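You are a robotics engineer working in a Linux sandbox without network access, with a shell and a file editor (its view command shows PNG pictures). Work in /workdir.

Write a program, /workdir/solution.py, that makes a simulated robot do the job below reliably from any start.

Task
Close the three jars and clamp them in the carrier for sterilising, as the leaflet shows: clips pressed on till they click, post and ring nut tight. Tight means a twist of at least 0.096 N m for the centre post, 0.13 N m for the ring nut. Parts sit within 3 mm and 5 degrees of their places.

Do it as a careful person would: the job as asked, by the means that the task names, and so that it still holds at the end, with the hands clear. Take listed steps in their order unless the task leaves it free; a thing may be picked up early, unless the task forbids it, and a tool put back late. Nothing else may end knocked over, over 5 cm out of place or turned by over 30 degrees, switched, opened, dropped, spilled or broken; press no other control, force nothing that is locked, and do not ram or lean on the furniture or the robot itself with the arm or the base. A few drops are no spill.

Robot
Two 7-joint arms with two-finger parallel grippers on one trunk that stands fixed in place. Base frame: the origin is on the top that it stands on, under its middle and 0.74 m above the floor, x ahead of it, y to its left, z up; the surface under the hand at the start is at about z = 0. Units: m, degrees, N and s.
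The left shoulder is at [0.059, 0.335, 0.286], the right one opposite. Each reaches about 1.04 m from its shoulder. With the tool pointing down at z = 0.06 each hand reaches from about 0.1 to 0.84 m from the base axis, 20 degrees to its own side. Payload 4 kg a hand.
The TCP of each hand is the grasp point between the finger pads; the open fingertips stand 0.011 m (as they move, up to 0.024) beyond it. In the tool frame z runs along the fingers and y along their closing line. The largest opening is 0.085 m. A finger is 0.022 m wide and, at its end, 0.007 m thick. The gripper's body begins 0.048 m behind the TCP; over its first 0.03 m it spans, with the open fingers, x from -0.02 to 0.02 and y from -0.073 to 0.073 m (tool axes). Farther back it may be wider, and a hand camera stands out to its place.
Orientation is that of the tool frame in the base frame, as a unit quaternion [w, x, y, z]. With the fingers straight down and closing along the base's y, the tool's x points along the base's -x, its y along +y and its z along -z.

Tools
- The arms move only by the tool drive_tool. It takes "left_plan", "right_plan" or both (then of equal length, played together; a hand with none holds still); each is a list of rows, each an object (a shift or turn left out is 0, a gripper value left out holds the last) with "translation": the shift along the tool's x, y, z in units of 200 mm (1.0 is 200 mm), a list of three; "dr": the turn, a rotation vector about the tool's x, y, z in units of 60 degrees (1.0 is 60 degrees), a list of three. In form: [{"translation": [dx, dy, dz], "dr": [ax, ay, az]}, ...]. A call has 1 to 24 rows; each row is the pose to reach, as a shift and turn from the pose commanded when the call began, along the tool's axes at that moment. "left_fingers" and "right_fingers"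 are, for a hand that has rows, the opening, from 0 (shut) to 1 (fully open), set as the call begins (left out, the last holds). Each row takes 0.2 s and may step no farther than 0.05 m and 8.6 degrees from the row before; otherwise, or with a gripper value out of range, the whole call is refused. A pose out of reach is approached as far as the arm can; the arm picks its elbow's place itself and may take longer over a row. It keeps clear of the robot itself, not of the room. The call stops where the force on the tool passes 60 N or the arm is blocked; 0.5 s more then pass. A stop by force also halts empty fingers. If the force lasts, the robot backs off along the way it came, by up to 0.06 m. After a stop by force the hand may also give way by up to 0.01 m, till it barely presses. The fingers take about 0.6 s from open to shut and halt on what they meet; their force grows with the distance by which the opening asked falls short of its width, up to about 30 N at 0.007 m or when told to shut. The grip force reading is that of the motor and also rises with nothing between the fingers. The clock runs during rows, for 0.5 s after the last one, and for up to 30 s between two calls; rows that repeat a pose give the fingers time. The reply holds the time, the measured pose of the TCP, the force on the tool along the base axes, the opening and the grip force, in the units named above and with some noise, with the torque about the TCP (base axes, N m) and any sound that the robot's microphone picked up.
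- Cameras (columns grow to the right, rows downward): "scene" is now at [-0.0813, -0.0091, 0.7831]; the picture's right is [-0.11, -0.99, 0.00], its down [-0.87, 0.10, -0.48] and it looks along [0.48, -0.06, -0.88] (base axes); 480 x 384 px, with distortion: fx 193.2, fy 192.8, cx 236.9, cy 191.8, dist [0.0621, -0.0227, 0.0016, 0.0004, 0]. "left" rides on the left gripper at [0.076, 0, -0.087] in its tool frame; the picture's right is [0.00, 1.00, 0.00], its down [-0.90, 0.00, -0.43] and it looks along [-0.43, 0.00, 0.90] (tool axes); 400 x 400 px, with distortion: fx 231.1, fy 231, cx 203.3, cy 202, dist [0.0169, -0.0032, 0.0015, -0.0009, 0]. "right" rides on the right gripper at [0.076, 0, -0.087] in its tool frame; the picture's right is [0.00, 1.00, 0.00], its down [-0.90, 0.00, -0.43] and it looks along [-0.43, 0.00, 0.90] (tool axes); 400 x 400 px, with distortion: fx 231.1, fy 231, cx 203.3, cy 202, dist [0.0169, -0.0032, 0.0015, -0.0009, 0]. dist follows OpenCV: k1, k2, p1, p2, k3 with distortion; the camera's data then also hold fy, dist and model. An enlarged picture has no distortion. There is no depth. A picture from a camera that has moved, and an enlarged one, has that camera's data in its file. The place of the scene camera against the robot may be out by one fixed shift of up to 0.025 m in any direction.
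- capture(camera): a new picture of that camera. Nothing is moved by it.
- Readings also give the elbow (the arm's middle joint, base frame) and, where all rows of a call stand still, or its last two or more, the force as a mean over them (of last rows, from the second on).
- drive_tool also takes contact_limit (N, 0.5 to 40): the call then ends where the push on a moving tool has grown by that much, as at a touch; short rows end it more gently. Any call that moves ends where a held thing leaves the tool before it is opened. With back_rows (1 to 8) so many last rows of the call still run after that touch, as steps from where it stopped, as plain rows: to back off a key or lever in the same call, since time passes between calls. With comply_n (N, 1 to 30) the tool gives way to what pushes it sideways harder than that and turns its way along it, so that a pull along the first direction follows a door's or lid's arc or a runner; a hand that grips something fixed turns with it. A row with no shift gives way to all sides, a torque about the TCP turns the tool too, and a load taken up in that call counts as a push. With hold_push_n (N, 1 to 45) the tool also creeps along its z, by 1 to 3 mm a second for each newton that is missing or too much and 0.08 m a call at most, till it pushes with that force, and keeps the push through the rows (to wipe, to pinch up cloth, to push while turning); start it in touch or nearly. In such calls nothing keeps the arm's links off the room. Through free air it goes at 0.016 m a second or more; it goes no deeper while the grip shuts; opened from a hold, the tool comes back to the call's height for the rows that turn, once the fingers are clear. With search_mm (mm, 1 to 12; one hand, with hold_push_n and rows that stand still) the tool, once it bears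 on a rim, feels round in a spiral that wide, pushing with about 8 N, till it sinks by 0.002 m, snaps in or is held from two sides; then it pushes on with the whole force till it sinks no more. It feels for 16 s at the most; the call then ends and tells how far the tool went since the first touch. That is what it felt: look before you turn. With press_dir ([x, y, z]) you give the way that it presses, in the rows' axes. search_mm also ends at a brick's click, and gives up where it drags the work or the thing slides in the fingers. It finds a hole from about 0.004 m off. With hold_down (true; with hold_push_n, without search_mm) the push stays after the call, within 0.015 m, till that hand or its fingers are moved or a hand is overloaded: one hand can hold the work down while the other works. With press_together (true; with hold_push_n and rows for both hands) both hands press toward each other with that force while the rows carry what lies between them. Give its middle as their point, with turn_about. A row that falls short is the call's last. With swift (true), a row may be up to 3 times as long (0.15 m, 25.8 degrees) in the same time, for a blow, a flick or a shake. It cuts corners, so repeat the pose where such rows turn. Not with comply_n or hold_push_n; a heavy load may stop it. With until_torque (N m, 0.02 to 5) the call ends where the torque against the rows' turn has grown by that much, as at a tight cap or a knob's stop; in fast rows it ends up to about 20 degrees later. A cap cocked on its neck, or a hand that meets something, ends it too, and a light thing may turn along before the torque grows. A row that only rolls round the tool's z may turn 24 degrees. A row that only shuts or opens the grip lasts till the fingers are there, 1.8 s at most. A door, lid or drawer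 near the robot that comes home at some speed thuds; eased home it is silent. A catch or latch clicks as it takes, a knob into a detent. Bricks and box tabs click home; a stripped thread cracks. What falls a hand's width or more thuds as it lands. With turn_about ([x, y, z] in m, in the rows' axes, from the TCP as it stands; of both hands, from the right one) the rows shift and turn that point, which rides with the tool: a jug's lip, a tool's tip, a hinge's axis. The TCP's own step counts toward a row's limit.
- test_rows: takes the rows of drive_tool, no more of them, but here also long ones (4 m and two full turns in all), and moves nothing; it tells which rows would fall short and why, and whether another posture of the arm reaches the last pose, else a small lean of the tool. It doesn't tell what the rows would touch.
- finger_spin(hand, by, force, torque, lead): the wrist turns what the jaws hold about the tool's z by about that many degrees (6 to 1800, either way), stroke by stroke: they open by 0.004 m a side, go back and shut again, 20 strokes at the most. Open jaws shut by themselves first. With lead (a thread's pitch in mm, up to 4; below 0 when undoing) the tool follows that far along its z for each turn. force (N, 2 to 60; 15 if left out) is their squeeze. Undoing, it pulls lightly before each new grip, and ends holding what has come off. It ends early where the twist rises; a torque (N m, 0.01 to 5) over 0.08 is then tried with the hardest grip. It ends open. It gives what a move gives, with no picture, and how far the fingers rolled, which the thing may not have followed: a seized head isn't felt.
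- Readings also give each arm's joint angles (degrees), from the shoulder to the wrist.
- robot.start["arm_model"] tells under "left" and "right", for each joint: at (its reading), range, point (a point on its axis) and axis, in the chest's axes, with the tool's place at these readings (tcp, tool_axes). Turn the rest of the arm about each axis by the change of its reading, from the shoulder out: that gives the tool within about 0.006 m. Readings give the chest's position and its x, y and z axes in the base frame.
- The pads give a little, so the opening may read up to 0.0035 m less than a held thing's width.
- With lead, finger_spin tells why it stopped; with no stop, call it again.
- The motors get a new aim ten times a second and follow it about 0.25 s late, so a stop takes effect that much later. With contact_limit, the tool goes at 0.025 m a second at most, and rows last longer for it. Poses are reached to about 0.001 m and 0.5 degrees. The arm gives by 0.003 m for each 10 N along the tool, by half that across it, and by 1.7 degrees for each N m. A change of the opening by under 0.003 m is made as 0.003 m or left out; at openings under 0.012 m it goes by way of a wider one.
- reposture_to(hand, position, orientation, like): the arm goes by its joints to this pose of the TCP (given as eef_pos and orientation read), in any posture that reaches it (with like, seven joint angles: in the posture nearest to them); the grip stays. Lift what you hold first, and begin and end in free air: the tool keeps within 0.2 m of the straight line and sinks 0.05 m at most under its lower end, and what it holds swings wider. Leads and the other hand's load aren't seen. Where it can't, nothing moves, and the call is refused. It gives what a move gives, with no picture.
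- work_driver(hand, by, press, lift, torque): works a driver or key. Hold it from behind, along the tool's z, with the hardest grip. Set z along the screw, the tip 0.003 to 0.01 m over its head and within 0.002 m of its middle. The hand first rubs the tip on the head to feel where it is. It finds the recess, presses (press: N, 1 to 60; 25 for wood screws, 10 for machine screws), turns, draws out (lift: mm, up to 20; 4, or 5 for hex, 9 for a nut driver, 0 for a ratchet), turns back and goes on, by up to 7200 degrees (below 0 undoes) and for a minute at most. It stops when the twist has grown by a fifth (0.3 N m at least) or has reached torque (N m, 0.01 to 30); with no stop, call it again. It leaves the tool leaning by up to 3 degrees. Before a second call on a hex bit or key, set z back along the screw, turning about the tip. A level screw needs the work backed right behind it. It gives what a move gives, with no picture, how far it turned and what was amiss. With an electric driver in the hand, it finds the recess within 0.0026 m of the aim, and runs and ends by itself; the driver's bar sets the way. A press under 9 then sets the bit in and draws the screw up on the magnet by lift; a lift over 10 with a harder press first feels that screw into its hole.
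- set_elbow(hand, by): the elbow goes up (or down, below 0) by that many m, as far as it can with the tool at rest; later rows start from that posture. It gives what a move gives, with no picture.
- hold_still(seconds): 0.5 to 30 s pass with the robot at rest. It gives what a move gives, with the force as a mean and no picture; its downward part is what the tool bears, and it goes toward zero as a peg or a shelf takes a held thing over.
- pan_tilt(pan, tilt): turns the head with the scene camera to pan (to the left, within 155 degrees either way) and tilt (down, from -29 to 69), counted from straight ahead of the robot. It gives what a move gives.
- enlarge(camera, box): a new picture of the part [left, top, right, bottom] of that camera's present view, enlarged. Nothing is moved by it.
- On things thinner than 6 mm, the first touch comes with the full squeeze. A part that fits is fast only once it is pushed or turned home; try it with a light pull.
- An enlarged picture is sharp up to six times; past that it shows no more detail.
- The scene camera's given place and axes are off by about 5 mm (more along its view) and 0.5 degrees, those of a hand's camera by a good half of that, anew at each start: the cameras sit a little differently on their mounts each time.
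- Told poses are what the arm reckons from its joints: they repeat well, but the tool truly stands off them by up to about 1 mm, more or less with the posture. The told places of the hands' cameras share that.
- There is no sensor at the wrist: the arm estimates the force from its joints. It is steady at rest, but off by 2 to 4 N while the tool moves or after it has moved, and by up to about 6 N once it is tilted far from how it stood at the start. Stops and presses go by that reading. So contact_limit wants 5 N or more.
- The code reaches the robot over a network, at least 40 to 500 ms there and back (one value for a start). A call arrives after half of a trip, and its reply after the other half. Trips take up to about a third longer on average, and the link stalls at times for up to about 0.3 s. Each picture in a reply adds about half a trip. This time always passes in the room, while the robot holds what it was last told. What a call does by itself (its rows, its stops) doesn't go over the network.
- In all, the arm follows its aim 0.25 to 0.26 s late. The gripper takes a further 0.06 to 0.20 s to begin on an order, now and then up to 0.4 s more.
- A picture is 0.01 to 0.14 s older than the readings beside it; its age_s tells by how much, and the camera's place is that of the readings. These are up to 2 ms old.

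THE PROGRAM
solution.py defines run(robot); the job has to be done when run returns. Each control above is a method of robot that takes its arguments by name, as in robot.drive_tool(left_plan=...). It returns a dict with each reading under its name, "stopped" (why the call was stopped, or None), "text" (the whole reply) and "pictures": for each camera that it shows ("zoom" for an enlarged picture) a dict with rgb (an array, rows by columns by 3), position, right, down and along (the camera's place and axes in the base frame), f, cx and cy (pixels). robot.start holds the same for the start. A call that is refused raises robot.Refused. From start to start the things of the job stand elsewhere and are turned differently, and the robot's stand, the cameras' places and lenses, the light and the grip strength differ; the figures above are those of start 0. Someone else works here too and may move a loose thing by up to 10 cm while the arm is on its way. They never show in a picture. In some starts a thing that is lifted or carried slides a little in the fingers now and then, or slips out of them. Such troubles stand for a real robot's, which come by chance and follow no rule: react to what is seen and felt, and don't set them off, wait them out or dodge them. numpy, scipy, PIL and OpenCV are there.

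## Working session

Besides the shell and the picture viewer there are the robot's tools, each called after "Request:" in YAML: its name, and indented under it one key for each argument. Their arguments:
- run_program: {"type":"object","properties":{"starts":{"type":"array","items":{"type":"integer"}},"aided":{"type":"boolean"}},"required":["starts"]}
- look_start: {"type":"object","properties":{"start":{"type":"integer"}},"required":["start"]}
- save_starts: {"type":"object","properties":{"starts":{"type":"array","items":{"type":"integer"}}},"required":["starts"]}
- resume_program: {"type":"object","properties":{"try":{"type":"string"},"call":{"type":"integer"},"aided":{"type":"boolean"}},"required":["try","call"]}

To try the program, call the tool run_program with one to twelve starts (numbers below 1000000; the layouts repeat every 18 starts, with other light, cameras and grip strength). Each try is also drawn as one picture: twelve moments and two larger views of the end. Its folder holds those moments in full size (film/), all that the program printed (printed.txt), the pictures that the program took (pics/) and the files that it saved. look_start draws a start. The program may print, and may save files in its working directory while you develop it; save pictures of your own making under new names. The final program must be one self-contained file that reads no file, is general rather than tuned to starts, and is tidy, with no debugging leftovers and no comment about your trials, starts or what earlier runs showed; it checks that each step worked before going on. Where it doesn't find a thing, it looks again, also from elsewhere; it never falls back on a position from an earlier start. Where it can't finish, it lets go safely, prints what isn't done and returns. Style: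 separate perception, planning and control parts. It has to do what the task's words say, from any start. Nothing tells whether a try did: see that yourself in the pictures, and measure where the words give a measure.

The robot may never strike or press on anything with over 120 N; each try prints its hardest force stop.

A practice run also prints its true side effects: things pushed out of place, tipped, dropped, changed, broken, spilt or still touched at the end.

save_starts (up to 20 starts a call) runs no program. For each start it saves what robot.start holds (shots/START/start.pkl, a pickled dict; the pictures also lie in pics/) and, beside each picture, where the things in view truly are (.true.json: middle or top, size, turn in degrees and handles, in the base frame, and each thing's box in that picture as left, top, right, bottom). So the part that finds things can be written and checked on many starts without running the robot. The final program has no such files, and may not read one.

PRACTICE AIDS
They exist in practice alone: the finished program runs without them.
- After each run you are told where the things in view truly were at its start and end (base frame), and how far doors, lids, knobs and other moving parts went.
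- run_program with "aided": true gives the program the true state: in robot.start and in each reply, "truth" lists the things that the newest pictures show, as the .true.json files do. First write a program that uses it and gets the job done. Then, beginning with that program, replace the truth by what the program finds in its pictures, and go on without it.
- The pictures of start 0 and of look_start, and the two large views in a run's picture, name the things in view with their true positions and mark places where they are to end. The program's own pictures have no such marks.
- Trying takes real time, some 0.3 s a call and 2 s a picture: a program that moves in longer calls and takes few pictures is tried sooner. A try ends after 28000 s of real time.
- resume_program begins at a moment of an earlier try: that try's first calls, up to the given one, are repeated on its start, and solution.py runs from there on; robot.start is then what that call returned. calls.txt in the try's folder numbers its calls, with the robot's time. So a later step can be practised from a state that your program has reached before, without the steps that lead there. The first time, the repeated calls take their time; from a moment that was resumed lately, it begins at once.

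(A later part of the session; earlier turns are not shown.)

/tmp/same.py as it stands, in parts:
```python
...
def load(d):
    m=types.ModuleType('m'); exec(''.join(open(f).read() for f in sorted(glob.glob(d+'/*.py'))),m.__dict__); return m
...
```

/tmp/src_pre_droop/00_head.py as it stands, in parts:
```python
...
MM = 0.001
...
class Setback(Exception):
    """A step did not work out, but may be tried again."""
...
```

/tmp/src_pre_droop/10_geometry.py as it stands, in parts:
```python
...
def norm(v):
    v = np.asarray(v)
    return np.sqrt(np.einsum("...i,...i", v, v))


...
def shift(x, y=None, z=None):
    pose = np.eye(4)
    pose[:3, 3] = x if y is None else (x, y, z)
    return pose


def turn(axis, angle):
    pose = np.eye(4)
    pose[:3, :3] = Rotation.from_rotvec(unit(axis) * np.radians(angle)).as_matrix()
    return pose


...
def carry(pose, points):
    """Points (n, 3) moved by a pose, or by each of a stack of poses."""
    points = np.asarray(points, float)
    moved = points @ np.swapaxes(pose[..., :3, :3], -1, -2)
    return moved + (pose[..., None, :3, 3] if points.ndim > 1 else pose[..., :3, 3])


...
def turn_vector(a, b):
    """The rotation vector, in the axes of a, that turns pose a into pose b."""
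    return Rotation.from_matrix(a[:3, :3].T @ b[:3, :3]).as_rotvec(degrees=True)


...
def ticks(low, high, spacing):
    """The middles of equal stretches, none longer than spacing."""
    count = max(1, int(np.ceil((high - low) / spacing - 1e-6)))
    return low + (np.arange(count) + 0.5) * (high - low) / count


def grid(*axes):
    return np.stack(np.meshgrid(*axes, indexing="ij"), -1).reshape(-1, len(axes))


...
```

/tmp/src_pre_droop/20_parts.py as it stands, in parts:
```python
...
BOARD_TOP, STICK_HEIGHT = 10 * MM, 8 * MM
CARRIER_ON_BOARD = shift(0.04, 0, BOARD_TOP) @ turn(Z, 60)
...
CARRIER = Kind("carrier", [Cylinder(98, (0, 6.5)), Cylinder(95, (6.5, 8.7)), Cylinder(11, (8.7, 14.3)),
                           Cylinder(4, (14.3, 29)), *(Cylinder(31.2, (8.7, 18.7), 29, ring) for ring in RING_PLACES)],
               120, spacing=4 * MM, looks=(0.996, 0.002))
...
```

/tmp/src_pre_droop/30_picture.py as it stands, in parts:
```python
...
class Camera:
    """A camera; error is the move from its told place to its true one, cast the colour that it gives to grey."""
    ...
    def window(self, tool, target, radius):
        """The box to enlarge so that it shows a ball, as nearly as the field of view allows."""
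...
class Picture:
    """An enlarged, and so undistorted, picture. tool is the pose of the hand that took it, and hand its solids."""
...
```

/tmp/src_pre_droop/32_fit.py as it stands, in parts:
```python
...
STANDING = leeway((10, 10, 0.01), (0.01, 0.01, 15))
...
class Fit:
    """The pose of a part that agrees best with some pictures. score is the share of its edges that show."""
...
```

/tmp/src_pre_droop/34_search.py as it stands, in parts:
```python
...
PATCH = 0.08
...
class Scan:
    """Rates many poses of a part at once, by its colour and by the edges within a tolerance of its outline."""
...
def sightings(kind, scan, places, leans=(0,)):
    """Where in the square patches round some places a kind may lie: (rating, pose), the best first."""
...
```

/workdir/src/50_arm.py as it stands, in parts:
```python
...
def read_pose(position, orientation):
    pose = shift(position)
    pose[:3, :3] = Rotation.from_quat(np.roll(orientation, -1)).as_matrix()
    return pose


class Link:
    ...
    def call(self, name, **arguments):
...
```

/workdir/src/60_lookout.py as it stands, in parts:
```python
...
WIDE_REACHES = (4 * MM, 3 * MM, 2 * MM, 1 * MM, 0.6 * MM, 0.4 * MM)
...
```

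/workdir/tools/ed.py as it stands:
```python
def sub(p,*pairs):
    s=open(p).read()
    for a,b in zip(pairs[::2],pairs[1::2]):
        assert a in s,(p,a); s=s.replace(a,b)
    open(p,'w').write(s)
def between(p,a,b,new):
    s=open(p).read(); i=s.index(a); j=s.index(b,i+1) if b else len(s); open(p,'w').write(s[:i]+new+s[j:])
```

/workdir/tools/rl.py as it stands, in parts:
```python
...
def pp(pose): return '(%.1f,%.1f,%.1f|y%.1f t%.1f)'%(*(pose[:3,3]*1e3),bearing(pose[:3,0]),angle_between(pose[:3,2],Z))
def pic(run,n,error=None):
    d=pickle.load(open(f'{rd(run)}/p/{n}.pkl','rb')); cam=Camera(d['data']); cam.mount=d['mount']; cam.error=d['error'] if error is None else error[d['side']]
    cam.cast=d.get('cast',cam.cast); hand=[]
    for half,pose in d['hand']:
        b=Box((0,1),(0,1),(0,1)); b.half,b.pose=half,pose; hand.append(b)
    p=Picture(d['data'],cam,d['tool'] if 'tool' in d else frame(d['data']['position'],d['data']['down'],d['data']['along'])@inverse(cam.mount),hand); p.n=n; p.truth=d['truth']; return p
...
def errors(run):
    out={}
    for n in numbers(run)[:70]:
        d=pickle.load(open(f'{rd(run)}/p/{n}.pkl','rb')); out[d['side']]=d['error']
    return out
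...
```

```bash
cd /workdir; cat src/34_search.py | sed -n 1,140p; cat src/44_views.py
```

```text
# ======================================================================================
# Perception: searching pictures for a part
# ======================================================================================

PATCH = 0.08


def ball_directions(count):
    height = ticks(-1, 1, 2 / count)
    angle = np.pi * (3 - np.sqrt(5)) * np.arange(count)
    return np.c_[np.sqrt(1 - height ** 2)[:, None] * np.c_[np.cos(angle), np.sin(angle)], height]


def thinned(items, count):
    return items[np.linspace(0, len(items) - 1, count).astype(int)]


def stretches(features, count):
    """Weights (count, n) that average over groups of like rows, the groups being grown from far-apart seeds."""
    seeds = [features[norm(features - features.mean(0)).argmax()]]
    while len(seeds) < count:
        seeds.append(features[norm(features[:, None] - np.array(seeds)).min(1).argmax()])
    for _ in range(4):
        weights = np.exp(-(norm(features - np.array(seeds)[:, None]) / 0.3) ** 2) + 1e-12
        weights /= weights.sum(0)
        weights /= weights.sum(1, keepdims=True)
        seeds = weights @ features
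    return weights


class Template:
    """For each side from which a kind may be seen, a sample of the edges that show, sorted into stretches."""

    SIDES = ball_directions(150)
    STRETCHES = 7

    def __init__(self, kind):
        eyes = kind.middle + 0.3 * self.SIDES[:, None]
        points, tangents = outline(kind.edges, np.eye(4), eyes)
        shows = norm(np.cross(tangents, unit(points - eyes))) > 0.6
        shows[shows] = ~hidden(points[shows], np.broadcast_to(eyes, points.shape)[shows], kind.opaque)
        self.kind, self.weights = kind, []
        self.samples = np.array([thinned(np.flatnonzero(row), 64) for row in shows])
        for side, seen, sample in zip(self.SIDES, points, self.samples):
            flat = frame(kind.middle, Z, side)[:3, :2]
            doubled = 2 * np.arctan2(*(tangents[sample] @ flat).T)
            features = np.c_[seen[sample] @ flat / kind.radius, 0.4 * np.cos(doubled), 0.4 * np.sin(doubled)]
            self.weights.append(stretches(features, self.STRETCHES))
        self.weights = np.array(self.weights)
        inner = grid(*(ticks(low, high, 2.5 * MM) for low, high in kind.extents))
        self.core = thinned(inner[nearest(kind.opaque or kind.solids, inner) < -0.7 * MM], 23) if kind.colour else None

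    def project(self, poses, picture):
        """For each pose the edge points that show, the directions of their normals, and the stretches' weights."""
        eye = picture.pose[:3, 3]
        towards = np.einsum("nji,nj->ni", poses[:, :3, :3], eye - carry(poses, self.kind.middle))
        sides = (towards @ self.SIDES.T).argmax(1)
        points, tangents = outline(self.kind.edges[self.samples[sides]], poses, eye)
        along = picture.project(points + MM * tangents) - picture.project(points)
        normals = np.round(np.arctan2(along[..., 0], -along[..., 1]) / np.pi * EDGE_DIRECTIONS)
        return points, normals.astype(np.int32) % EDGE_DIRECTIONS, self.weights[sides]


@functools.cache
def template(kind):
    return Template(kind)


def weighted_samples(picture, maps, points, layers, weights, shifts):
    """Sums (poses, sums, shifts) over what some layers of maps hold where shifted points show in a picture."""
    maps[:, [0, -1]] = maps[:, :, [0, -1]] = 0
    points = np.float32(carry(inverse(picture.pose), points))[..., None]
    moves = np.float32(shifts @ picture.pose[:3, :3]).T
    sums, (_, height, width) = [], maps.shape
    for batch in np.array_split(np.arange(len(points)), len(points) * len(shifts) // 2000 + 1):
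        scale = np.float32(picture.f) / np.maximum(points[batch, :, 2] + moves[2], 0.01)
        column, row = (np.clip((points[batch, :, k] + moves[k]) * scale + np.float32(picture.centre[k] + 0.5),
                               0, size - 1).astype(np.int32) for k, size in enumerate((width, height)))
        sums.append(np.float32(weights[batch]) @ maps.take((layers[batch, :, None] * height + row) * width + column))
    return np.concatenate(sums)


class Scan:
    """Rates many poses of a part at once, by its colour and by the edges within a tolerance of its outline."""

    def __init__(self, pictures, tolerance):
        self.edges, self.colours = {}, {}
        for picture in pictures:
            distance = (picture.pose[2, 3] - 0.02) / max(-picture.pose[2, 2], 0.5)
            self.edges[picture] = picture.edge_maps(max(1, round(tolerance * picture.f / distance)))

    def blank(self, part):
        """Disregards what the pictures show within the outline of a part."""
        for solid, (picture, maps) in itertools.product(part.placed(part.kind.solids), self.edges.items()):
            points = solid.surface(0.01)
            if (carry(inverse(picture.pose), points)[:, 2] > 0.02).all():
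                covered = np.zeros(maps.shape[1:], np.uint8)
                cv2.fillConvexPoly(covered, cv2.convexHull(picture.project(points).astype(np.int32)), 1)
                maps[:, cv2.dilate(covered, np.ones((7, 7))) > 0] = 0

    def edge_share(self, kind, poses, shifts, picture):
        """How much of the outline shows; a stretch that is missing altogether counts heavily."""
        shares = weighted_samples(picture, self.edges[picture], *template(kind).project(poses, picture), shifts)
        return np.exp(np.log(np.maximum(shares, 0) + 0.03).mean(1)) - 0.03

    def colour_share(self, kind, poses, shifts, picture):
        if (picture, kind.colour) not in self.colours:
            self.colours[picture, kind.colour] = picture.colour_map(*kind.colour)[None]
        points = carry(poses, template(kind).core)
        layers = np.zeros(points.shape[:2], np.int32)
        return weighted_samples(picture, self.colours[picture, kind.colour], points, layers,
                                layers[:, None] + 1 / layers.shape[1], shifts)[:, 0]

    def rate(self, kind, poses, shifts):
        """The rating of each pose, moved by each shift."""
        total, views = np.zeros((len(poses), len(shifts))), np.zeros(len(shifts))
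        middles = carry(poses, kind.middle).mean(0) + shifts
        around = middles + 0.8 * kind.radius * np.array([X, Y, -X, -Y])[:, None]
        for picture in self.edges:
            weight = picture.inside(picture.project(around)).mean(0) ** 3
            in_view = weight > 0.1
            if in_view.any():
                rating = self.edge_share(kind, poses, shifts[in_view], picture)
                if kind.colour:
                    rating += 0.3 * self.colour_share(kind, poses, shifts[in_view], picture)
                total[:, in_view] += weight[in_view] * rating
                views += weight * in_view
        return total / np.maximum(views, 0.4)


@functools.cache
def attitudes(kind, leans=(0,)):
    """Poses of a kind in all its rests and turns, with its middle above the origin and its foot at z = 0."""
    poses = []
    for rest in kind.rests:
        level = inverse(frame(np.zeros(3), np.cross(rest, X + 0.1 * Y), rest)) @ shift(-kind.middle)
        span = norm(np.cross(kind.hull - kind.middle, rest)).max()
        for yaw in ticks(0, kind.period if abs(rest[2]) == 1 else 360, np.degrees(7 * MM / span)):
            poses += [turn(heading(yaw + way), lean) @ turn(Z, yaw) @ level
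                      for lean in leans for way in range(0, 360, 45 if lean else 360)]
# ======================================================================================
# Planning: views
# ======================================================================================

def slanted(azimuth, tilt):
    """The direction that leans from the vertical by tilt, towards azimuth."""
    return np.cos(np.radians(tilt)) * Z + np.sin(np.radians(tilt)) * heading(azimuth)


DIRECTIONS = np.array([Z] + [slanted(azimuth, tilt) for tilt, step in ((14, 45), (28, 30), (42, 30))
                             for azimuth in range(0, 360, step)])


def from_above(directions):
    return 5 * angle_between(directions, Z)


def apart_from(used):
    """A cost of viewing directions that prefers those far from the ones already used."""
    def cost(directions):
        return 7 * np.maximum(0, 48 - angle_between(directions[:, None], np.array(used)).min(1))
    return cost if len(used) else from_above


def view_poses(arm, target, radius, height, direction_cost=from_above, yaws=range(0, 360, 30)):
    """Tool poses from which the camera, a height above a ball, sees it clear of the fingers, the best first."""
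    half = np.degrees(np.arctan(radius / height))
    aims = [turn(X, -up) @ turn(Y, -aside) @ inverse(arm.camera.mount)
            for up in {min(25, 39 - half), max(half - 5, 0)} for aside in ((0, 17, -17) if half < 20 else (0,))]
    space = arm.router.space
    others = [solid for part in space.standing() if norm(part.middle() - target) > 0.03
              for solid in part.placed(part.kind.solids)]
    rim = target + 0.5 * radius * np.array([X, Y, -X, -Y, 0 * Z])
    blocked = [hidden(rim, target + height / direction[2] * direction, others, 0.2).mean() for direction in DIRECTIONS]
    poses, costs = [], []
    for direction, cost in zip(DIRECTIONS, direction_cost(DIRECTIONS) + 200 * np.array(blocked)):
        for yaw in yaws:
            poses += [frame(target + height / direction[2] * direction, heading(yaw), -direction) @ aim for aim in aims]
            costs += [cost] * len(aims)
    poses = np.array(poses)
    costs = np.array(costs) + 1.5 * np.maximum(0, angle_between(poses[:, :3, 2], -Z) - 20)
    order = np.argsort(costs + 0.7 * turns_between(poses, arm.aim) + 100 * norm(poses[:, :3, 3] - arm.aim[:3, 3]))
    possible = (arm.kinematics.within_reach(poses) & space.in_booth(poses[:, :3, 3])
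                & (arm.load.lowest(poses) > space.clutter() + 0.015))
    order = order[possible[order]]
    for batch in np.array_split(order, len(order) // 30 + 1):
        batch = batch[space.hand_room(poses[batch], arm.load) > 0.02] if len(batch) else batch
        efforts = np.array([easiest(arm.router.stances(pose), arm.posture)[0] for pose in poses[batch]])
        ranked = np.argsort(0.7 * efforts + costs[batch])[:3]
        yield from (poses[batch[index]] for index in ranked if np.isfinite(efforts[index]))
```

```bash
cd /workdir; sed -n 140,223p src/34_search.py; cat tools/startcheck.py; cat tools/data.py | head -30
```

```text
                      for lean in leans for way in range(0, 360, 45 if lean else 360)]
    poses = np.array(poses)
    poses[:, 2, 3] -= carry(poses, kind.hull)[..., 2].min(1)
    return poses


def difference(kind, a, b):
    """How far two poses of a kind differ, as far as its shape lets one tell."""
    return nearest(kind.solids, carry(inverse(a) @ b, kind.outline)).max()


def coincide(kind, a, b):
    """Whether two poses of a kind can only be those of one and the same part."""
    return difference(kind, a, b) < 4 * MM or nearest(kind.solids, carry(inverse(a) @ b, kind.middle)) < -8 * MM


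def peaks(kind, scan, poses, shifts, count, apart):
    """The best rated of some poses and shifts, none of them like a better one."""
    ratings = scan.rate(kind, poses, shifts)
    found = []
    for index in np.argsort(-ratings.max(1))[:30 * count]:
        pose = shift(shifts[ratings[index].argmax()]) @ poses[index]
        if len(found) < count and all(difference(kind, pose, other) > apart for other in found):
            found.append(pose)
    return found


def polished(kind, scan, pose):
    """Climbs from a pose to a better rated one nearby; gives the rating and that pose."""
    for step in (2.5 * MM, 1.5 * MM, 1.0 * MM):
        middle, moves = carry(pose, kind.middle), grid(*[(-1, 0, 1)] * 3)
        poses = np.tile(np.eye(4), (len(moves), 1, 1))
        poses[:, :3, :3] = Rotation.from_rotvec(1.5 * step / kind.radius * moves).as_matrix()
        poses = shift(middle) @ poses @ shift(-middle) @ pose
        ratings = scan.rate(kind, poses, step * moves)
        best = np.unravel_index(ratings.argmax(), ratings.shape)
        pose = shift(step * moves[best[1]]) @ poses[best[0]]
    return ratings.max(), pose


def guesses(kind, point, pictures, spread=0.014):
    """Likely poses of a kind that rests in any attitude near a point: (rating, pose), the best first."""
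    across = ticks(-spread, spread, 3.5 * MM)
    rough = peaks(kind, Scan(pictures, 2.2 * MM), shift(point) @ attitudes(kind, (0, 13, 26)),
                  grid(across, across, (-5 * MM, 0, 5 * MM)), 12, 3 * MM)
    scan = Scan(pictures, 1.0 * MM)
    return sorted((polished(kind, scan, pose) for pose in rough), key=lambda guess: -guess[0])


def clarity(fit):
    """How well a fit shows the part itself, and not just edges of other things: about 1 where it is there."""
    scan, here = Scan([trace.picture for trace in fit.traces], 0.6 * MM), (fit.kind, fit.pose[None], np.zeros((1, 3)))
    if not scan.edges:
        return 0.0
    share = np.mean([scan.edge_share(*here, picture) for picture in scan.edges])
    colour = np.mean([scan.colour_share(*here, picture) for picture in scan.edges]) if fit.kind.colour else 1
    return np.sqrt(fit.score * max(share, 0)) * min(1, colour / 0.3) / {JAR: 0.27, LID: 0.4}.get(fit.kind, 0.5)


def best_fit(kind, point, pictures, blockers=()):
    """The best fit of a kind that rests in any attitude near a point.

    A jar's filling looks alike from both ends and its glass is faint, so it is also tried the other way round.
    """
    def best(poses):
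        fits = [Fit(kind, pose, pictures, reaches=Fit.REACHES[1:], blockers=blockers) for pose in poses]
        return max(fits, key=lambda fit: fit.score)

    fit = best(pose for _, pose in guesses(kind, point, pictures)[:3])
    return best([fit.pose, fit.pose @ JAR_REVERSED]) if kind is JAR else fit


def sightings(kind, scan, places, leans=(0,)):
    """Where in the square patches round some places a kind may lie: (rating, pose), the best first."""
    across = ticks(-PATCH / 2, PATCH / 2, 3.4 * MM)
    shifts, poses, found = grid(across, across, (0,)), attitudes(kind, leans), []
    for place in places:
        ratings = scan.rate(kind, shift(place) @ poses, shifts)
        best = ratings.max(0).reshape(len(across), -1)
        for index in np.flatnonzero((best == ndimage.maximum_filter(best, 7)) & (best > 0.1)):
            found.append((best.flat[index], shift(place + shifts[index]) @ poses[ratings[:, index].argmax()]))
    return sorted(found, key=lambda sighting: -sighting[0])


"""The survey's motions for all saved starts with the kinematic mock."""
from plancheck import *
np.set_printoptions(precision=0,suppress=True,linewidth=200)
import truths
if os.environ.get('SWAY'): Workspace.ELBOW_SWAY=float(os.environ['SWAY'])
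starts=[int(a) for a in sys.argv[1:]] or sorted(int(s) for s in os.listdir('/workdir/shots'))
for s in starts:
    m=mock.Mock(s,G); c=[t for t in truths.things(s) if 'base' in t['name'] or 'carrier' in t['name']][0]
    board=pickle.load(open('/workdir/tools/boards.pkl','rb'))[s%18]
    crew=Crew(Link(m),board); lo=Lookout(crew); sp=crew.space; t=time.time(); out=[]
    r0=[sp.arm_room(a,a.posture[None])[0]*1e3 for a in crew.arms]
    arms=sorted(crew.arms,key=lambda arm:norm(arm.tool[:2,3]-lo.carrier.pose[:2,3]))
    try:
        out.append(len(lo.views(arms[0],lo.carrier.pose[:3,3],0.16,FAR,2))); lo.carrier.lost=False
        if not sp.in_booth(arms[1].tool[:3,3]): crew.bring_in(arms[1]); out.append("in")
        for arm in arms:
            persist(crew.call_on,arm)
            out.append(len(lo.views(arm,lo.carrier.middle(),0.105,CLOSE,4,[[arm.sign*y+c for c in(0,30,-30)] for y in(0,90,180,270)])))
            out.append(sum(len(lo.views(arm,carry(sp.board,(x,arm.sign*y,0.015)),0.15,FAR,1,[range(0,360,90)])) for x,y in lo.TILES))
    except Setback as e: out.append(str(e))
    print(s,np.array(r0),out,'cpu %.0f sim %.0f calls %d'%(time.time()-t,m.t,m.calls),flush=True)
"""Loads the pictures of a look-only run as Picture objects."""
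import json,glob,re,sys,numpy as np
from PIL import Image
def source(upto='99'):
    G={}
    for f in sorted(glob.glob('/workdir/src/*.py')):
        if f.split('/')[-1][:2]<=upto: exec(compile(open(f).read(),f,'exec'),G)
    return G
def read(f):
    d=json.load(open(f.replace('.png','.json'))); d['rgb']=np.array(Image.open(f).convert('RGB')); return d
def load(G,run):
    J=json.load(open(run+'/log.json')); files=sorted(glob.glob(run+'/pics/*zoom.png'))
    assert len(files)==len(J['log']),(run,len(files),len(J['log']))
    cams={s:G['Camera'](read(f'{run}/pics/000_{s}.png')) for s in('left','right','scene')}
    for s in('left','right'): cams[s].mount=np.array(J['mounts'][s])
    for f,e in zip(files,J['log']):
        e['file']=f; d=read(f); e['pic']=G['Picture'](d,cams[e['side']],G['frame'](d['position'],d['down'],d['along'])@np.linalg.inv(cams[e['side']].mount),G['hand_solids'](e['opening']) if 'opening' in e else ())
    J['cams']=cams; J['board']=np.array(J['board'])
    return J
RUNS=sorted(r for r in glob.glob('/workdir/runs/01[34]_start*') if glob.glob(r+'/log.json'))
def truth_pose(G,t):
    """pose of an untilted or flat-lying part from its truth entry (None if not determined)"""
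    shift,turn,Z,X=G['shift'],G['turn'],G['Z'],G['X']; n=t['name'].split()[-1]; c=np.array(t['centre'])
    if t['tilt']==0:
        z={'seal':0.018}.get(n,0.01 if t['foot_top_z'][0]>0.005 else 0)
        if n=='holder':
            R=turn(Z,t['yaw']-90); return shift(c[0],c[1],z)@R@shift(*HOLDER_OFF,0)
        return shift(c[0],c[1],z)@turn(Z,t['yaw']-90 if n=='seal' else t['yaw'])
    if n=='clip' and t['tilt']==90: return shift(c[0],c[1],0.017)@turn(Z,t['yaw'])@turn(X,90)@shift(0,0,-0.02)
HOLDER_OFF=(-0.0128,0)
```

```bash
cd /workdir/tools; cat > handfind.py <<'E'
from rl import *
import os
places=grid(ticks(0.2,0.6,PATCH),ticks(-0.32,0.24,PATCH),(BOARD_TOP,))
B=pickle.load(open('boards.pkl','rb'))
for s in sorted(int(s) for s in os.listdir('/workdir/shots'))[int(sys.argv[1])::2]:
    st=pickle.load(open(f'/workdir/shots/{s}/start.pkl','rb')); true=carry(B[s%18],CARRIER_ON_BOARD[:3,3]); out=[]
    for side in('left','right'):
        d=st['pictures'][side]; t=time.time()
        f=sightings(CARRIER,Scan([Picture(d,Camera(d))],4*MM),places)
        out.append('%.2f/%3.0f'%(f[0][0],norm(f[0][1][:2,3]-true[:2])*1e3) if f else 'none')
    print(s,*out,end=' | ',flush=True)
E
export OMP_NUM_THREADS=1; python3 handfind.py 0 > /tmp/a0 & python3 handfind.py 1 > /tmp/a1; wait; cat /tmp/a0 /tmp/a1
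```

```text
0 0.54/  3 0.49/  8 | 2 0.33/  1 0.54/  4 | 4 0.35/  4 0.57/  0 | 6 0.54/  5 0.16/234 | 8 0.42/  0 0.17/249 | 10 0.51/  3 0.28/  7 | 12 0.56/  5 0.61/  4 | 14 0.48/  0 0.55/  5 | 16 0.52/  4 0.57/  1 | 22 0.13/224 0.10/321 | 37 0.55/  0 0.54/  5 | 39 0.45/  7 0.17/205 | 41 0.47/  4 0.15/217 | 43 0.42/  4 0.58/  0 | 45 0.58/  8 0.59/  8 | 47 0.56/  5 0.55/  4 | 49 0.57/  3 0.60/  7 | 51 0.55/  0 0.57/  3 | 53 0.48/  4 0.60/  0 | 72 0.40/  5 none | 74 0.41/  1 none | 76 0.49/  4 0.61/  7 | 78 0.46/  3 0.14/239 | 80 0.59/  3 0.56/  5 | 82 0.48/  5 0.53/  3 | 84 0.53/  5 0.61/  4 | 86 0.55/  5 0.54/  7 | 88 0.17/257 0.59/  4 | 93 0.41/  8 0.17/114 | 108 0.57/  1 0.58/  3 | 111 0.37/  3 0.51/  4 | 113 0.51/  1 0.52/  7 | 115 0.47/  0 0.61/  3 | 117 0.56/  0 0.59/  7 | 119 0.43/  0 0.55/  3 | 121 0.45/  6 0.57/  7 | 123 0.33/  3 0.59/  3 | 126 0.47/  4 0.61/  5 | 162 0.52/  4 0.55/  1 | 1 0.45/  0 0.26/  3 | 3 0.49/  2 none | 5 0.32/  1 0.58/  5 | 7 0.53/  7 0.52/  4 | 9 0.53/  4 0.14/110 | 11 0.20/261 0.13/203 | 13 0.49/  1 0.19/  5 | 15 0.53/  0 0.59/  4 | 17 0.55/  7 0.58/  5 | 36 0.22/256 0.57/  3 | 38 0.54/  3 0.58/  4 | 40 0.56/  4 0.59/  4 | 42 0.58/  4 0.59/  4 | 44 0.50/  3 0.52/  0 | 46 0.32/  7 0.52/  0 | 48 0.45/  8 0.63/  1 | 50 0.53/  3 0.16/148 | 52 0.53/  5 0.58/  5 | 57 0.32/  5 none | 73 0.54/  4 0.54/  5 | 75 0.51/  2 none | 77 0.27/  3 0.62/  7 | 79 0.35/  3 0.57/  7 | 81 0.54/  5 0.13/107 | 83 0.48/  4 0.31/  0 | 85 0.56/  7 0.52/  4 | 87 0.42/  3 0.61/  3 | 89 0.41/  4 0.52/  5 | 94 0.35/  4 0.61/  3 | 110 0.50/  3 0.61/  3 | 112 0.50/  0 0.15/320 | 114 0.55/  5 0.58/  4 | 116 0.45/  0 0.17/215 | 118 0.51/  3 0.55/  3 | 120 0.44/  8 0.60/  5 | 122 0.52/  7 0.49/  3 | 124 0.49/  5 none | 144 0.39/  4 0.15/210 | 180 0.45/  1 0.57/  4 | 
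```

```bash
cd /workdir/tools; python3 - <<'E'
from ed import *
between('/workdir/src/60_lookout.py','def find_board(link):','def patches_round','''def overviews(link, target):
    """Pictures of the table for which no arm is moved: from the head, if it has a camera, and from the hands."""
    head = "head pan, tilt" in link.readings
    for name, pan in [("scene", None)] * head + [("left", None), ("right", None)] + [("scene", 20), ("scene", -20)] * head:
        if pan:
            link.call("pan_tilt", pan=pan, tilt=60)
        camera = Camera(link.call("capture", camera=name)["pictures"][name])
        reply = link.call("enlarge", camera=name, box=camera.window(np.eye(4), target, 0.46))
        yield Picture(reply["pictures"]["zoom"], camera)


def find_board(link):
    """Roughly where the board lies, judged by the carrier on it."""
    places, best = grid(ticks(0.2, 0.6, PATCH), ticks(-0.32, 0.24, PATCH), (BOARD_TOP,)), (0, None)
    for picture in overviews(link, places.mean(0)):
        best = max([best] + sightings(CARRIER, Scan([picture], 4 * MM), places), key=lambda sighting: sighting[0])
        if best[0] > 0.38:
            break
    if best[0] < 0.3:
        raise Setback("the carrier is not to be seen")
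    return shift(best[1][:3, 3] - CARRIER_ON_BOARD[:3, 3])


''')
E
sed -n 8,40p ../src/60_lookout.py; cat > cal22.py <<'E'
from rl import *
run='030_start22'; E=errors(run)
car=shift(0.355,-0.055,0.01)@turn(Z,60)
for n in (44,47,50,54,80,83,89,99):
    p=pic(run,n,E); f=Fit(CARRIER,car,[p],STANDING,WIDE_REACHES)
    print(n,pp(p.tool),'%.2f'%f.score,pp(f.pose),[ (t['centre'],t['yaw']) for t in p.truth if 'base' in t['name']])
E
OMP_NUM_THREADS=1 python3 cal22.py
```

```text
CLOSE, FAR = 0.255, 0.32


def overviews(link, target):
    """Pictures of the table for which no arm is moved: from the head, if it has a camera, and from the hands."""
    head = "head pan, tilt" in link.readings
    for name, pan in [("scene", None)] * head + [("left", None), ("right", None)] + [("scene", 20), ("scene", -20)] * head:
        if pan:
            link.call("pan_tilt", pan=pan, tilt=60)
        camera = Camera(link.call("capture", camera=name)["pictures"][name])
        reply = link.call("enlarge", camera=name, box=camera.window(np.eye(4), target, 0.46))
        yield Picture(reply["pictures"]["zoom"], camera)


def find_board(link):
    """Roughly where the board lies, judged by the carrier on it."""
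    places, best = grid(ticks(0.2, 0.6, PATCH), ticks(-0.32, 0.24, PATCH), (BOARD_TOP,)), (0, None)
    for picture in overviews(link, places.mean(0)):
        best = max([best] + sightings(CARRIER, Scan([picture], 4 * MM), places), key=lambda sighting: sighting[0])
        if best[0] > 0.38:
            break
    if best[0] < 0.3:
        raise Setback("the carrier is not to be seen")
    return shift(best[1][:3, 3] - CARRIER_ON_BOARD[:3, 3])


def patches_round(point, reach, levels):
    across = ticks(-reach, reach, PATCH)
    return grid(point[0] + across, point[1] + across, levels)


def slide_axes(tool):
    """Axes in which a load slips: y is the closing line, and z leads down between the pads."""
44 (408.6,-21.4,183.1|y-150.1 t171.9) 0.65 (354.5,-54.5,10.0|y60.1 t0.0) [([0.355, -0.055, 0.025], -90.0)]
47 (460.2,130.8,165.6|y-120.0 t129.7) 0.61 (354.1,-55.5,10.0|y59.9 t0.0) [([0.355, -0.055, 0.025], -90.0)]
50 (397.4,-19.2,217.8|y-33.9 t159.0) 0.70 (354.4,-54.7,10.0|y60.1 t0.0) [([0.355, -0.055, 0.025], -90.0)]
54 (298.6,-61.1,218.5|y116.1 t158.9) 0.63 (354.4,-54.9,10.0|y60.0 t0.0) [([0.355, -0.055, 0.025], -90.0)]
80 (409.5,-87.1,183.8|y149.6 t171.8) 0.66 (357.6,-56.1,10.0|y60.1 t0.0) [([0.355, -0.055, 0.025], -90.0)]
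83 (294.9,47.3,249.3|y119.9 t146.7) 0.64 (357.3,-55.7,10.0|y59.8 t0.0) [([0.355, -0.055, 0.025], -90.0)]
89 (384.9,-184.9,240.4|y-18.4 t144.7) 0.63 (358.4,-56.5,10.0|y60.2 t0.0) [([0.355, -0.055, 0.025], -90.0)]
99 (299.4,-47.4,218.6|y-116.3 t159.0) 0.63 (357.6,-54.9,10.0|y60.1 t0.0) [([0.355, -0.055, 0.025], -90.0)]
```

```bash
cd /workdir/tools; cat > push.py <<'E'
from rl import *
def moves(run):
    f=open(f'/workdir/runs/{run}/moves.pkl','rb'); out=[]
    while True:
        try: out.append(pickle.load(f))
        except EOFError: return out
for run,a,b in(('030_start22',759,768),('030_start100',693,701),('030_start99',688,698),('030_start22',967,978)):
    print(run)
    for n,name,k,be,af in moves(run):
        if a<=n<=b and name=='drive_tool':
            s='left' if 'left_plan' in k else 'right'
            p0=read_pose(np.array(be[s+'_eef_pos']),be[s+'_orientation']); p1=read_pose(np.array(af[s+'_eef_pos']),af[s+'_orientation'])
            want=p0[:3,:3]@np.array(k[s+'_plan'][-1]['translation'])*200
            print(n,{x:y for x,y in k.items() if 'plan' not in x},'asked',want,'went',(p1[:3,3]-p0[:3,3])*1e3,'turned',turn_vector(p0,p1),(af['stopped'] or '')[:160])
E
OMP_NUM_THREADS=1 python3 push.py
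```

```text
030_start22
759 {'contact_limit': 6.0} asked [  0.2   0.1 -37. ] went [ -0.6   0.2 -26.8] turned [-0.1  0.  -0. ] stopped in row 11 (right hand): the force on the tool changed by as much as was asked; the commanded pose now lies on the row's line, as far along as the tool g
760 {'hold_push_n': 15} asked [0. 0. 0.] went [ 0.8  0.  -0.5] turned [0.2 0.1 0. ] 
761 {'hold_push_n': 25} asked [0. 0. 0.] went [-0.3  0.1 -0.9] turned [-0.  -0.1  0.1] 
762 {'right_fingers': 0.35294117647058826} asked [ 0. -0. -0.] went [ 0.  -0.4  0. ] turned [0. 0. 0.] 
763 {} asked [-0.2 -0.3 45. ] went [ 0.1 -0.8 33.9] turned [ 0.1  0.1 -0.1] 
767 {'right_fingers': 0.3058823529411765} asked [ 0. -0. -0.] went [0. 0. 0.] turned [0. 0. 0.] 
768 {} asked [  47.5 -334.4  -74.6] went [  47.8 -334.1  -73.7] turned [-12.3  12.   86.8] 
030_start100
693 {'contact_limit': 6.0} asked [  0.1   0.1 -37. ] went [ -0.1   0.4 -28. ] turned [-0.1  0.  -0. ] stopped in row 12 (right hand): the force on the tool changed by as much as was asked; the commanded pose now lies on the row's line, as far along as the tool g
694 {'hold_push_n': 15} asked [ 0. -0.  0.] went [ 0.8  0.3 -1. ] turned [0.2 0.1 0. ] 
695 {'right_fingers': 0.35294117647058826} asked [ 0. -0. -0.] went [-0.1 -0.2  0. ] turned [-0.1 -0.1 -0. ] 
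696 {} asked [-0.1  0.1 45. ] went [-1.2 -0.2 38.5] turned [ 0.   0.  -0.1] 
700 {'right_fingers': 0.35294117647058826} asked [-0. -0.  0.] went [-0.1  0.   0. ] turned [0. 0. 0.] 
701 {} asked [-118.6 -236.6  -76.2] went [-118.4 -236.9  -74.9] turned [-28.9 -29.6 -52.5] 
030_start99
688 {'contact_limit': 6.0} asked [  0.2  -0.  -37. ] went [  0.7   0.3 -27.5] turned [0. 0. 0.] stopped in row 11 (right hand): the force on the tool changed by as much as was asked; the commanded pose now lies on the row's line, as far along as the tool g
689 {'hold_push_n': 15} asked [0. 0. 0.] went [ 0.5  0.9 -2. ] turned [ 0.  -0.1  0. ] 
690 {'hold_push_n': 25} asked [-0. -0.  0.] went [ 0.2  0.3 -0.1] turned [ 0.  -0.1  0. ] 
691 {'hold_push_n': 35} asked [-0.  0. -0.] went [ 0.7  0.3 -0.5] turned [-0.2 -0.3  0. ] 
692 {'hold_push_n': 45} asked [-0. -0. -0.] went [ 0.4  0.5 -0.4] turned [ 0.  -0.1 -0. ] 
693 {'contact_limit': 20} asked [-0. -0. 30.] went [-2.8 -2.2  8.6] turned [ 0.2  0.8 -0. ] 
696 {} asked [  4.1 -63.5  14.1] went [  4.9 -64.2  15. ] turned [ 0.1  0.6 28.7] 
697 {} asked [  5.3 -79.4   0.1] went [  4.8 -78.7   0. ] turned [-0.4  0.6 36.2] 
698 {} asked [  5.  -79.4   0.1] went [  5.4 -79.8   0. ] turned [-0.7  0.6 35.8] 
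030_start22
967 {'contact_limit': 6.0} asked [  0.  -0. -37.] went [  0.4   0.4 -29.5] turned [0. 0. 0.] stopped in row 13 (left hand): the force on the tool changed by as much as was asked; the commanded pose now lies on the row's line, as far along as the tool go
968 {'hold_push_n': 15} asked [0. 0. 0.] went [ 0.5 -0.5 -0.1] turned [-0.2 -0.  -0. ] 
969 {'hold_push_n': 25} asked [ 0.  0. -0.] went [ 0.8 -0.8 -0.1] turned [-0.   0.2  0. ] 
970 {'hold_push_n': 35} asked [ 0. -0.  0.] went [ 0.6 -1.  -0.7] turned [-0.1  0.2  0. ] 
971 {'hold_push_n': 45} asked [0. 0. 0.] went [ 0.9 -1.  -1. ] turned [-0.1  0.1 -0. ] 
972 {'contact_limit': 20} asked [-0.  0. 30.] went [-2.8  3.6  2.4] turned [ 0.8 -0.6  0. ] 
975 {} asked [ 30.7 238.6 -55.1] went [ 30.7 239.2 -55.1] turned [  0.6   1.7 -59.3] 
978 {'contact_limit': 6.0} asked [  0.  -0. -28.] went [  0.2  -0.5 -18. ] turned [0.1 0.1 0. ] stopped in row 9 (left hand): the force on the tool changed by as much as was asked; the commanded pose now lies on the row's line, as far along as the tool got
```

```bash
cd /workdir; cat runs/030_start103/printed.txt | cut -c1-200; awk -F'[][|]' '$2>=350 && $2<=366' runs/030_start103/log.txt | grep -v "fit held_seal 0.[0-3]" | cut -c1-190; grep -E "identify seal|next_move" runs/030_start103/log.txt | tail -8 | cut -c1-200; echo; cat runs/030_start61/printed.txt | cut -c1-200
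```

```text
[235|396s] survey board (364.6,-55.7,-0.0|y-0.1 t0.0) missing [] cpu 86.4
[260|558s] tighten 1415 685! 2! 2! True
[362|682s] !! drive_tool stopped in row 6 (left hand): the held thing left the tool; the commanded pose is now the measured o
Setback: the left arm was stopped: stopped in row 6 (left hand): the held thing left the tool; the commanded pose is now the measured one.
[499|890s] ~~~^^^^^^^^^^^^^^^^^^^^^^^^^^^^^^^^^^^^^^^^^^^^
  File "solution.py", line 34, in persist
    return step(*arguments)
  File "solution.py", line 2618, in next_move
    return self.planner.next_move(seat)
           ~~~~~~~~~~~~~~~~~~~~~~^^^^^^
  File "solution.py", line 2733, in outer
    try: r=inner(self,*a,**k)
           ~~~~~^^^^^^^^^^^^^
  File "solution.py", line 1766, in next_move
    raise Unreachable(f"no {seat.kind.name} can be reached")
<run_path>.Unreachable: no seal can be reached

[499|890s] END real 25 min cpu 2 min rss 371 MB
[350|668s]     . drive l 14  [419.3 235.1  91.4] F [-0.3, 0.7, -0.8] Mz 0.25 o 0.0216 g 0.2 
[352|670s]   fit seal 0.87/290 c1.21 (465.8,235.0,19.0|y179.9 t0.0) d [1.2 0.  1. ] 0.0 TRUE(461,235,19|y-90 t0 z18-21)
[353|672s]     . drive l 6 {'contact_limit': 8} [420.9 235.2  37.5] F [0.5, 0.8, 1.3] Mz 0.25 o 0.0216 g 0.2 
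[355|674s]     . drive l 2  [421.1 235.   38.8] F [0.2, 1.2, 0.9] Mz 0.23 o 0.0216 g 0.0 
[356|676s]     . drive l 1 {'fingers': 0.0} [421.  234.7  39. ] F [0.4, 0.5, 0.2] Mz 0.17 o 0.0099 g 34.6 
[358|676s]   fit seal 0.83/273 c1.11 (466.0,235.0,19.3|y179.9 t0.0) d [0.2 0.  1.3] 0.0 TRUE(461,235,19|y-89 t0 z18-21)
[358|676s]   fit held_seal 0.84/277 c1.11 (466.1,235.0,19.0|y180.0 t1.6) d [0.1 0.  1.1] 1.6 TRUE(461,235,19|y-89 t0 z18-21)
[358|676s] measure_hold hold (45.0,-0.1,21.1|y-179.7 t179.7) seen (45.0,-0.1,20.2|y-179.8 t178.2) cpu 0.2
[359|679s]     . drive l 4  [420.5 235.1  64. ] F [0.1, 1.3, 0.7] Mz 0.02 o 0.0099 g 34.6 
[361|680s]   fit held_seal 0.73/275 c1.12 (465.9,235.4,44.1|y180.0 t1.6) d [ 0.1  0.  -0. ] 0.0 TRUE(461,235,44|y-90 t0 z43-46)
[361|680s]   fit held_seal 0.77/277 c1.15 (465.9,235.4,43.8|y179.9 t0.4) d [ 0.1  0.  -0.4] 1.2 TRUE(461,235,44|y-90 t0 z43-46)
[361|680s] pick  cpu 0.8
[362|682s]     . drive l 18  [427.4 198.1 130.7] F [-0.7, 1.7, 0.7] Mz 0.11 o 0.0 g 28.3 ['stopped in row 6 (left hand): the held thing left the tool; the commanded pose is now the measured 
[362|682s] !! drive_tool stopped in row 6 (left hand): the held thing left the tool; the commanded pose is now the measured o
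[362|682s]    posture [28.9, 24.7, 12.3, 112.2, -7.0, 44.1, 9.6]
[362|682s] line_up SETBACK the left arm was stopped: stopped in row 6 (left hand): the held thing left the tool; the commanded pose is now the measured one
[362|682s] CLEAR HAND <run_path>.Setback: the left arm was stopped: stopped in row 6 (left hand): the held thing left the tool; the commanded pose is no
[363|683s]     . drive l 1 {'fingers': 0.259} [427.4 197.6 130.6] F [-0.5, 1.2, 0.9] Mz 0.13 o 0.0221 g 0.1 
[364|686s]     . drive l 2  [400.7 220.8 179.7] F [-0.2, 0.2, -1.8] Mz 0.2 o 0.0221 g 0.0 
[366|687s] view left cpu 0.7
[481|862s] next_move SETBACK no seal can be reached
[490|875s]   identify seal 0.84 c1.11 (444.6,230.4,16.0|y-128.9 t8.5) mid [442.2 227.5  16.8] TRUE(442,227,16|y-39 t9 z8-24) [484, 487, 490]
[490|875s] next_move SETBACK no seal can be reached
[499|890s]   identify seal 0.84 c1.11 (444.8,230.9,16.2|y-128.9 t8.4) mid [442.4 228.1  17. ] TRUE(442,227,16|y-39 t9 z8-24) [493, 496, 499]
[499|890s] next_move SETBACK no seal can be reached
  File "solution.py", line 2618, in next_move
    return self.planner.next_move(seat)
  File "solution.py", line 1766, in next_move

[347|636s] survey board (314.6,-54.7,0.0|y-0.1 t0.0) missing [] cpu 117.7
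[373|816s] tighten 1423 693! 1! 0! True
[397|850s] SLID jar [-0.2 -0.   1.1] [ 0.2 -0.  -0. ]
Setback: the jar is not where it was.
[501|1014s] !! drive_tool stopped in row 18 (left hand): the held thing left the tool; the commanded pose is now the measured 
Setback: the left arm was stopped: stopped in row 18 (left hand): the held thing left the tool; the commanded pose is now the measured one.
[544|1102s] !! reposture_to stopped (left hand): the held thing left the tool; the commanded pose is now the measured one
Setback: the left arm was stopped: stopped (left hand): the held thing left the tool; the commanded pose is now the measured one.
[575|1155s] !! REFUSED reposture_to was refused: it found no way there; nothing moved
Setback: the seal does not lie as it should.
Setback: the seal does not lie as it should.
[933|1866s] ~~~^^^^^^^^^^^^^^^^^^^^^^^^^^^^^^^^^^^^^^^^^^^^
  File "solution.py", line 34, in persist
    return step(*arguments)
  File "solution.py", line 2618, in next_move
    return self.planner.next_move(seat)
           ~~~~~~~~~~~~~~~~~~~~~~^^^^^^
  File "solution.py", line 2733, in outer
    try: r=inner(self,*a,**k)
           ~~~~~^^^^^^^^^^^^^
  File "solution.py", line 1766, in next_move
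    raise Unreachable(f"no {seat.kind.name} can be reached")
<run_path>.Unreachable: no seal can be reached

[933|1866s] END real 47 min cpu 5 min rss 374 MB
```

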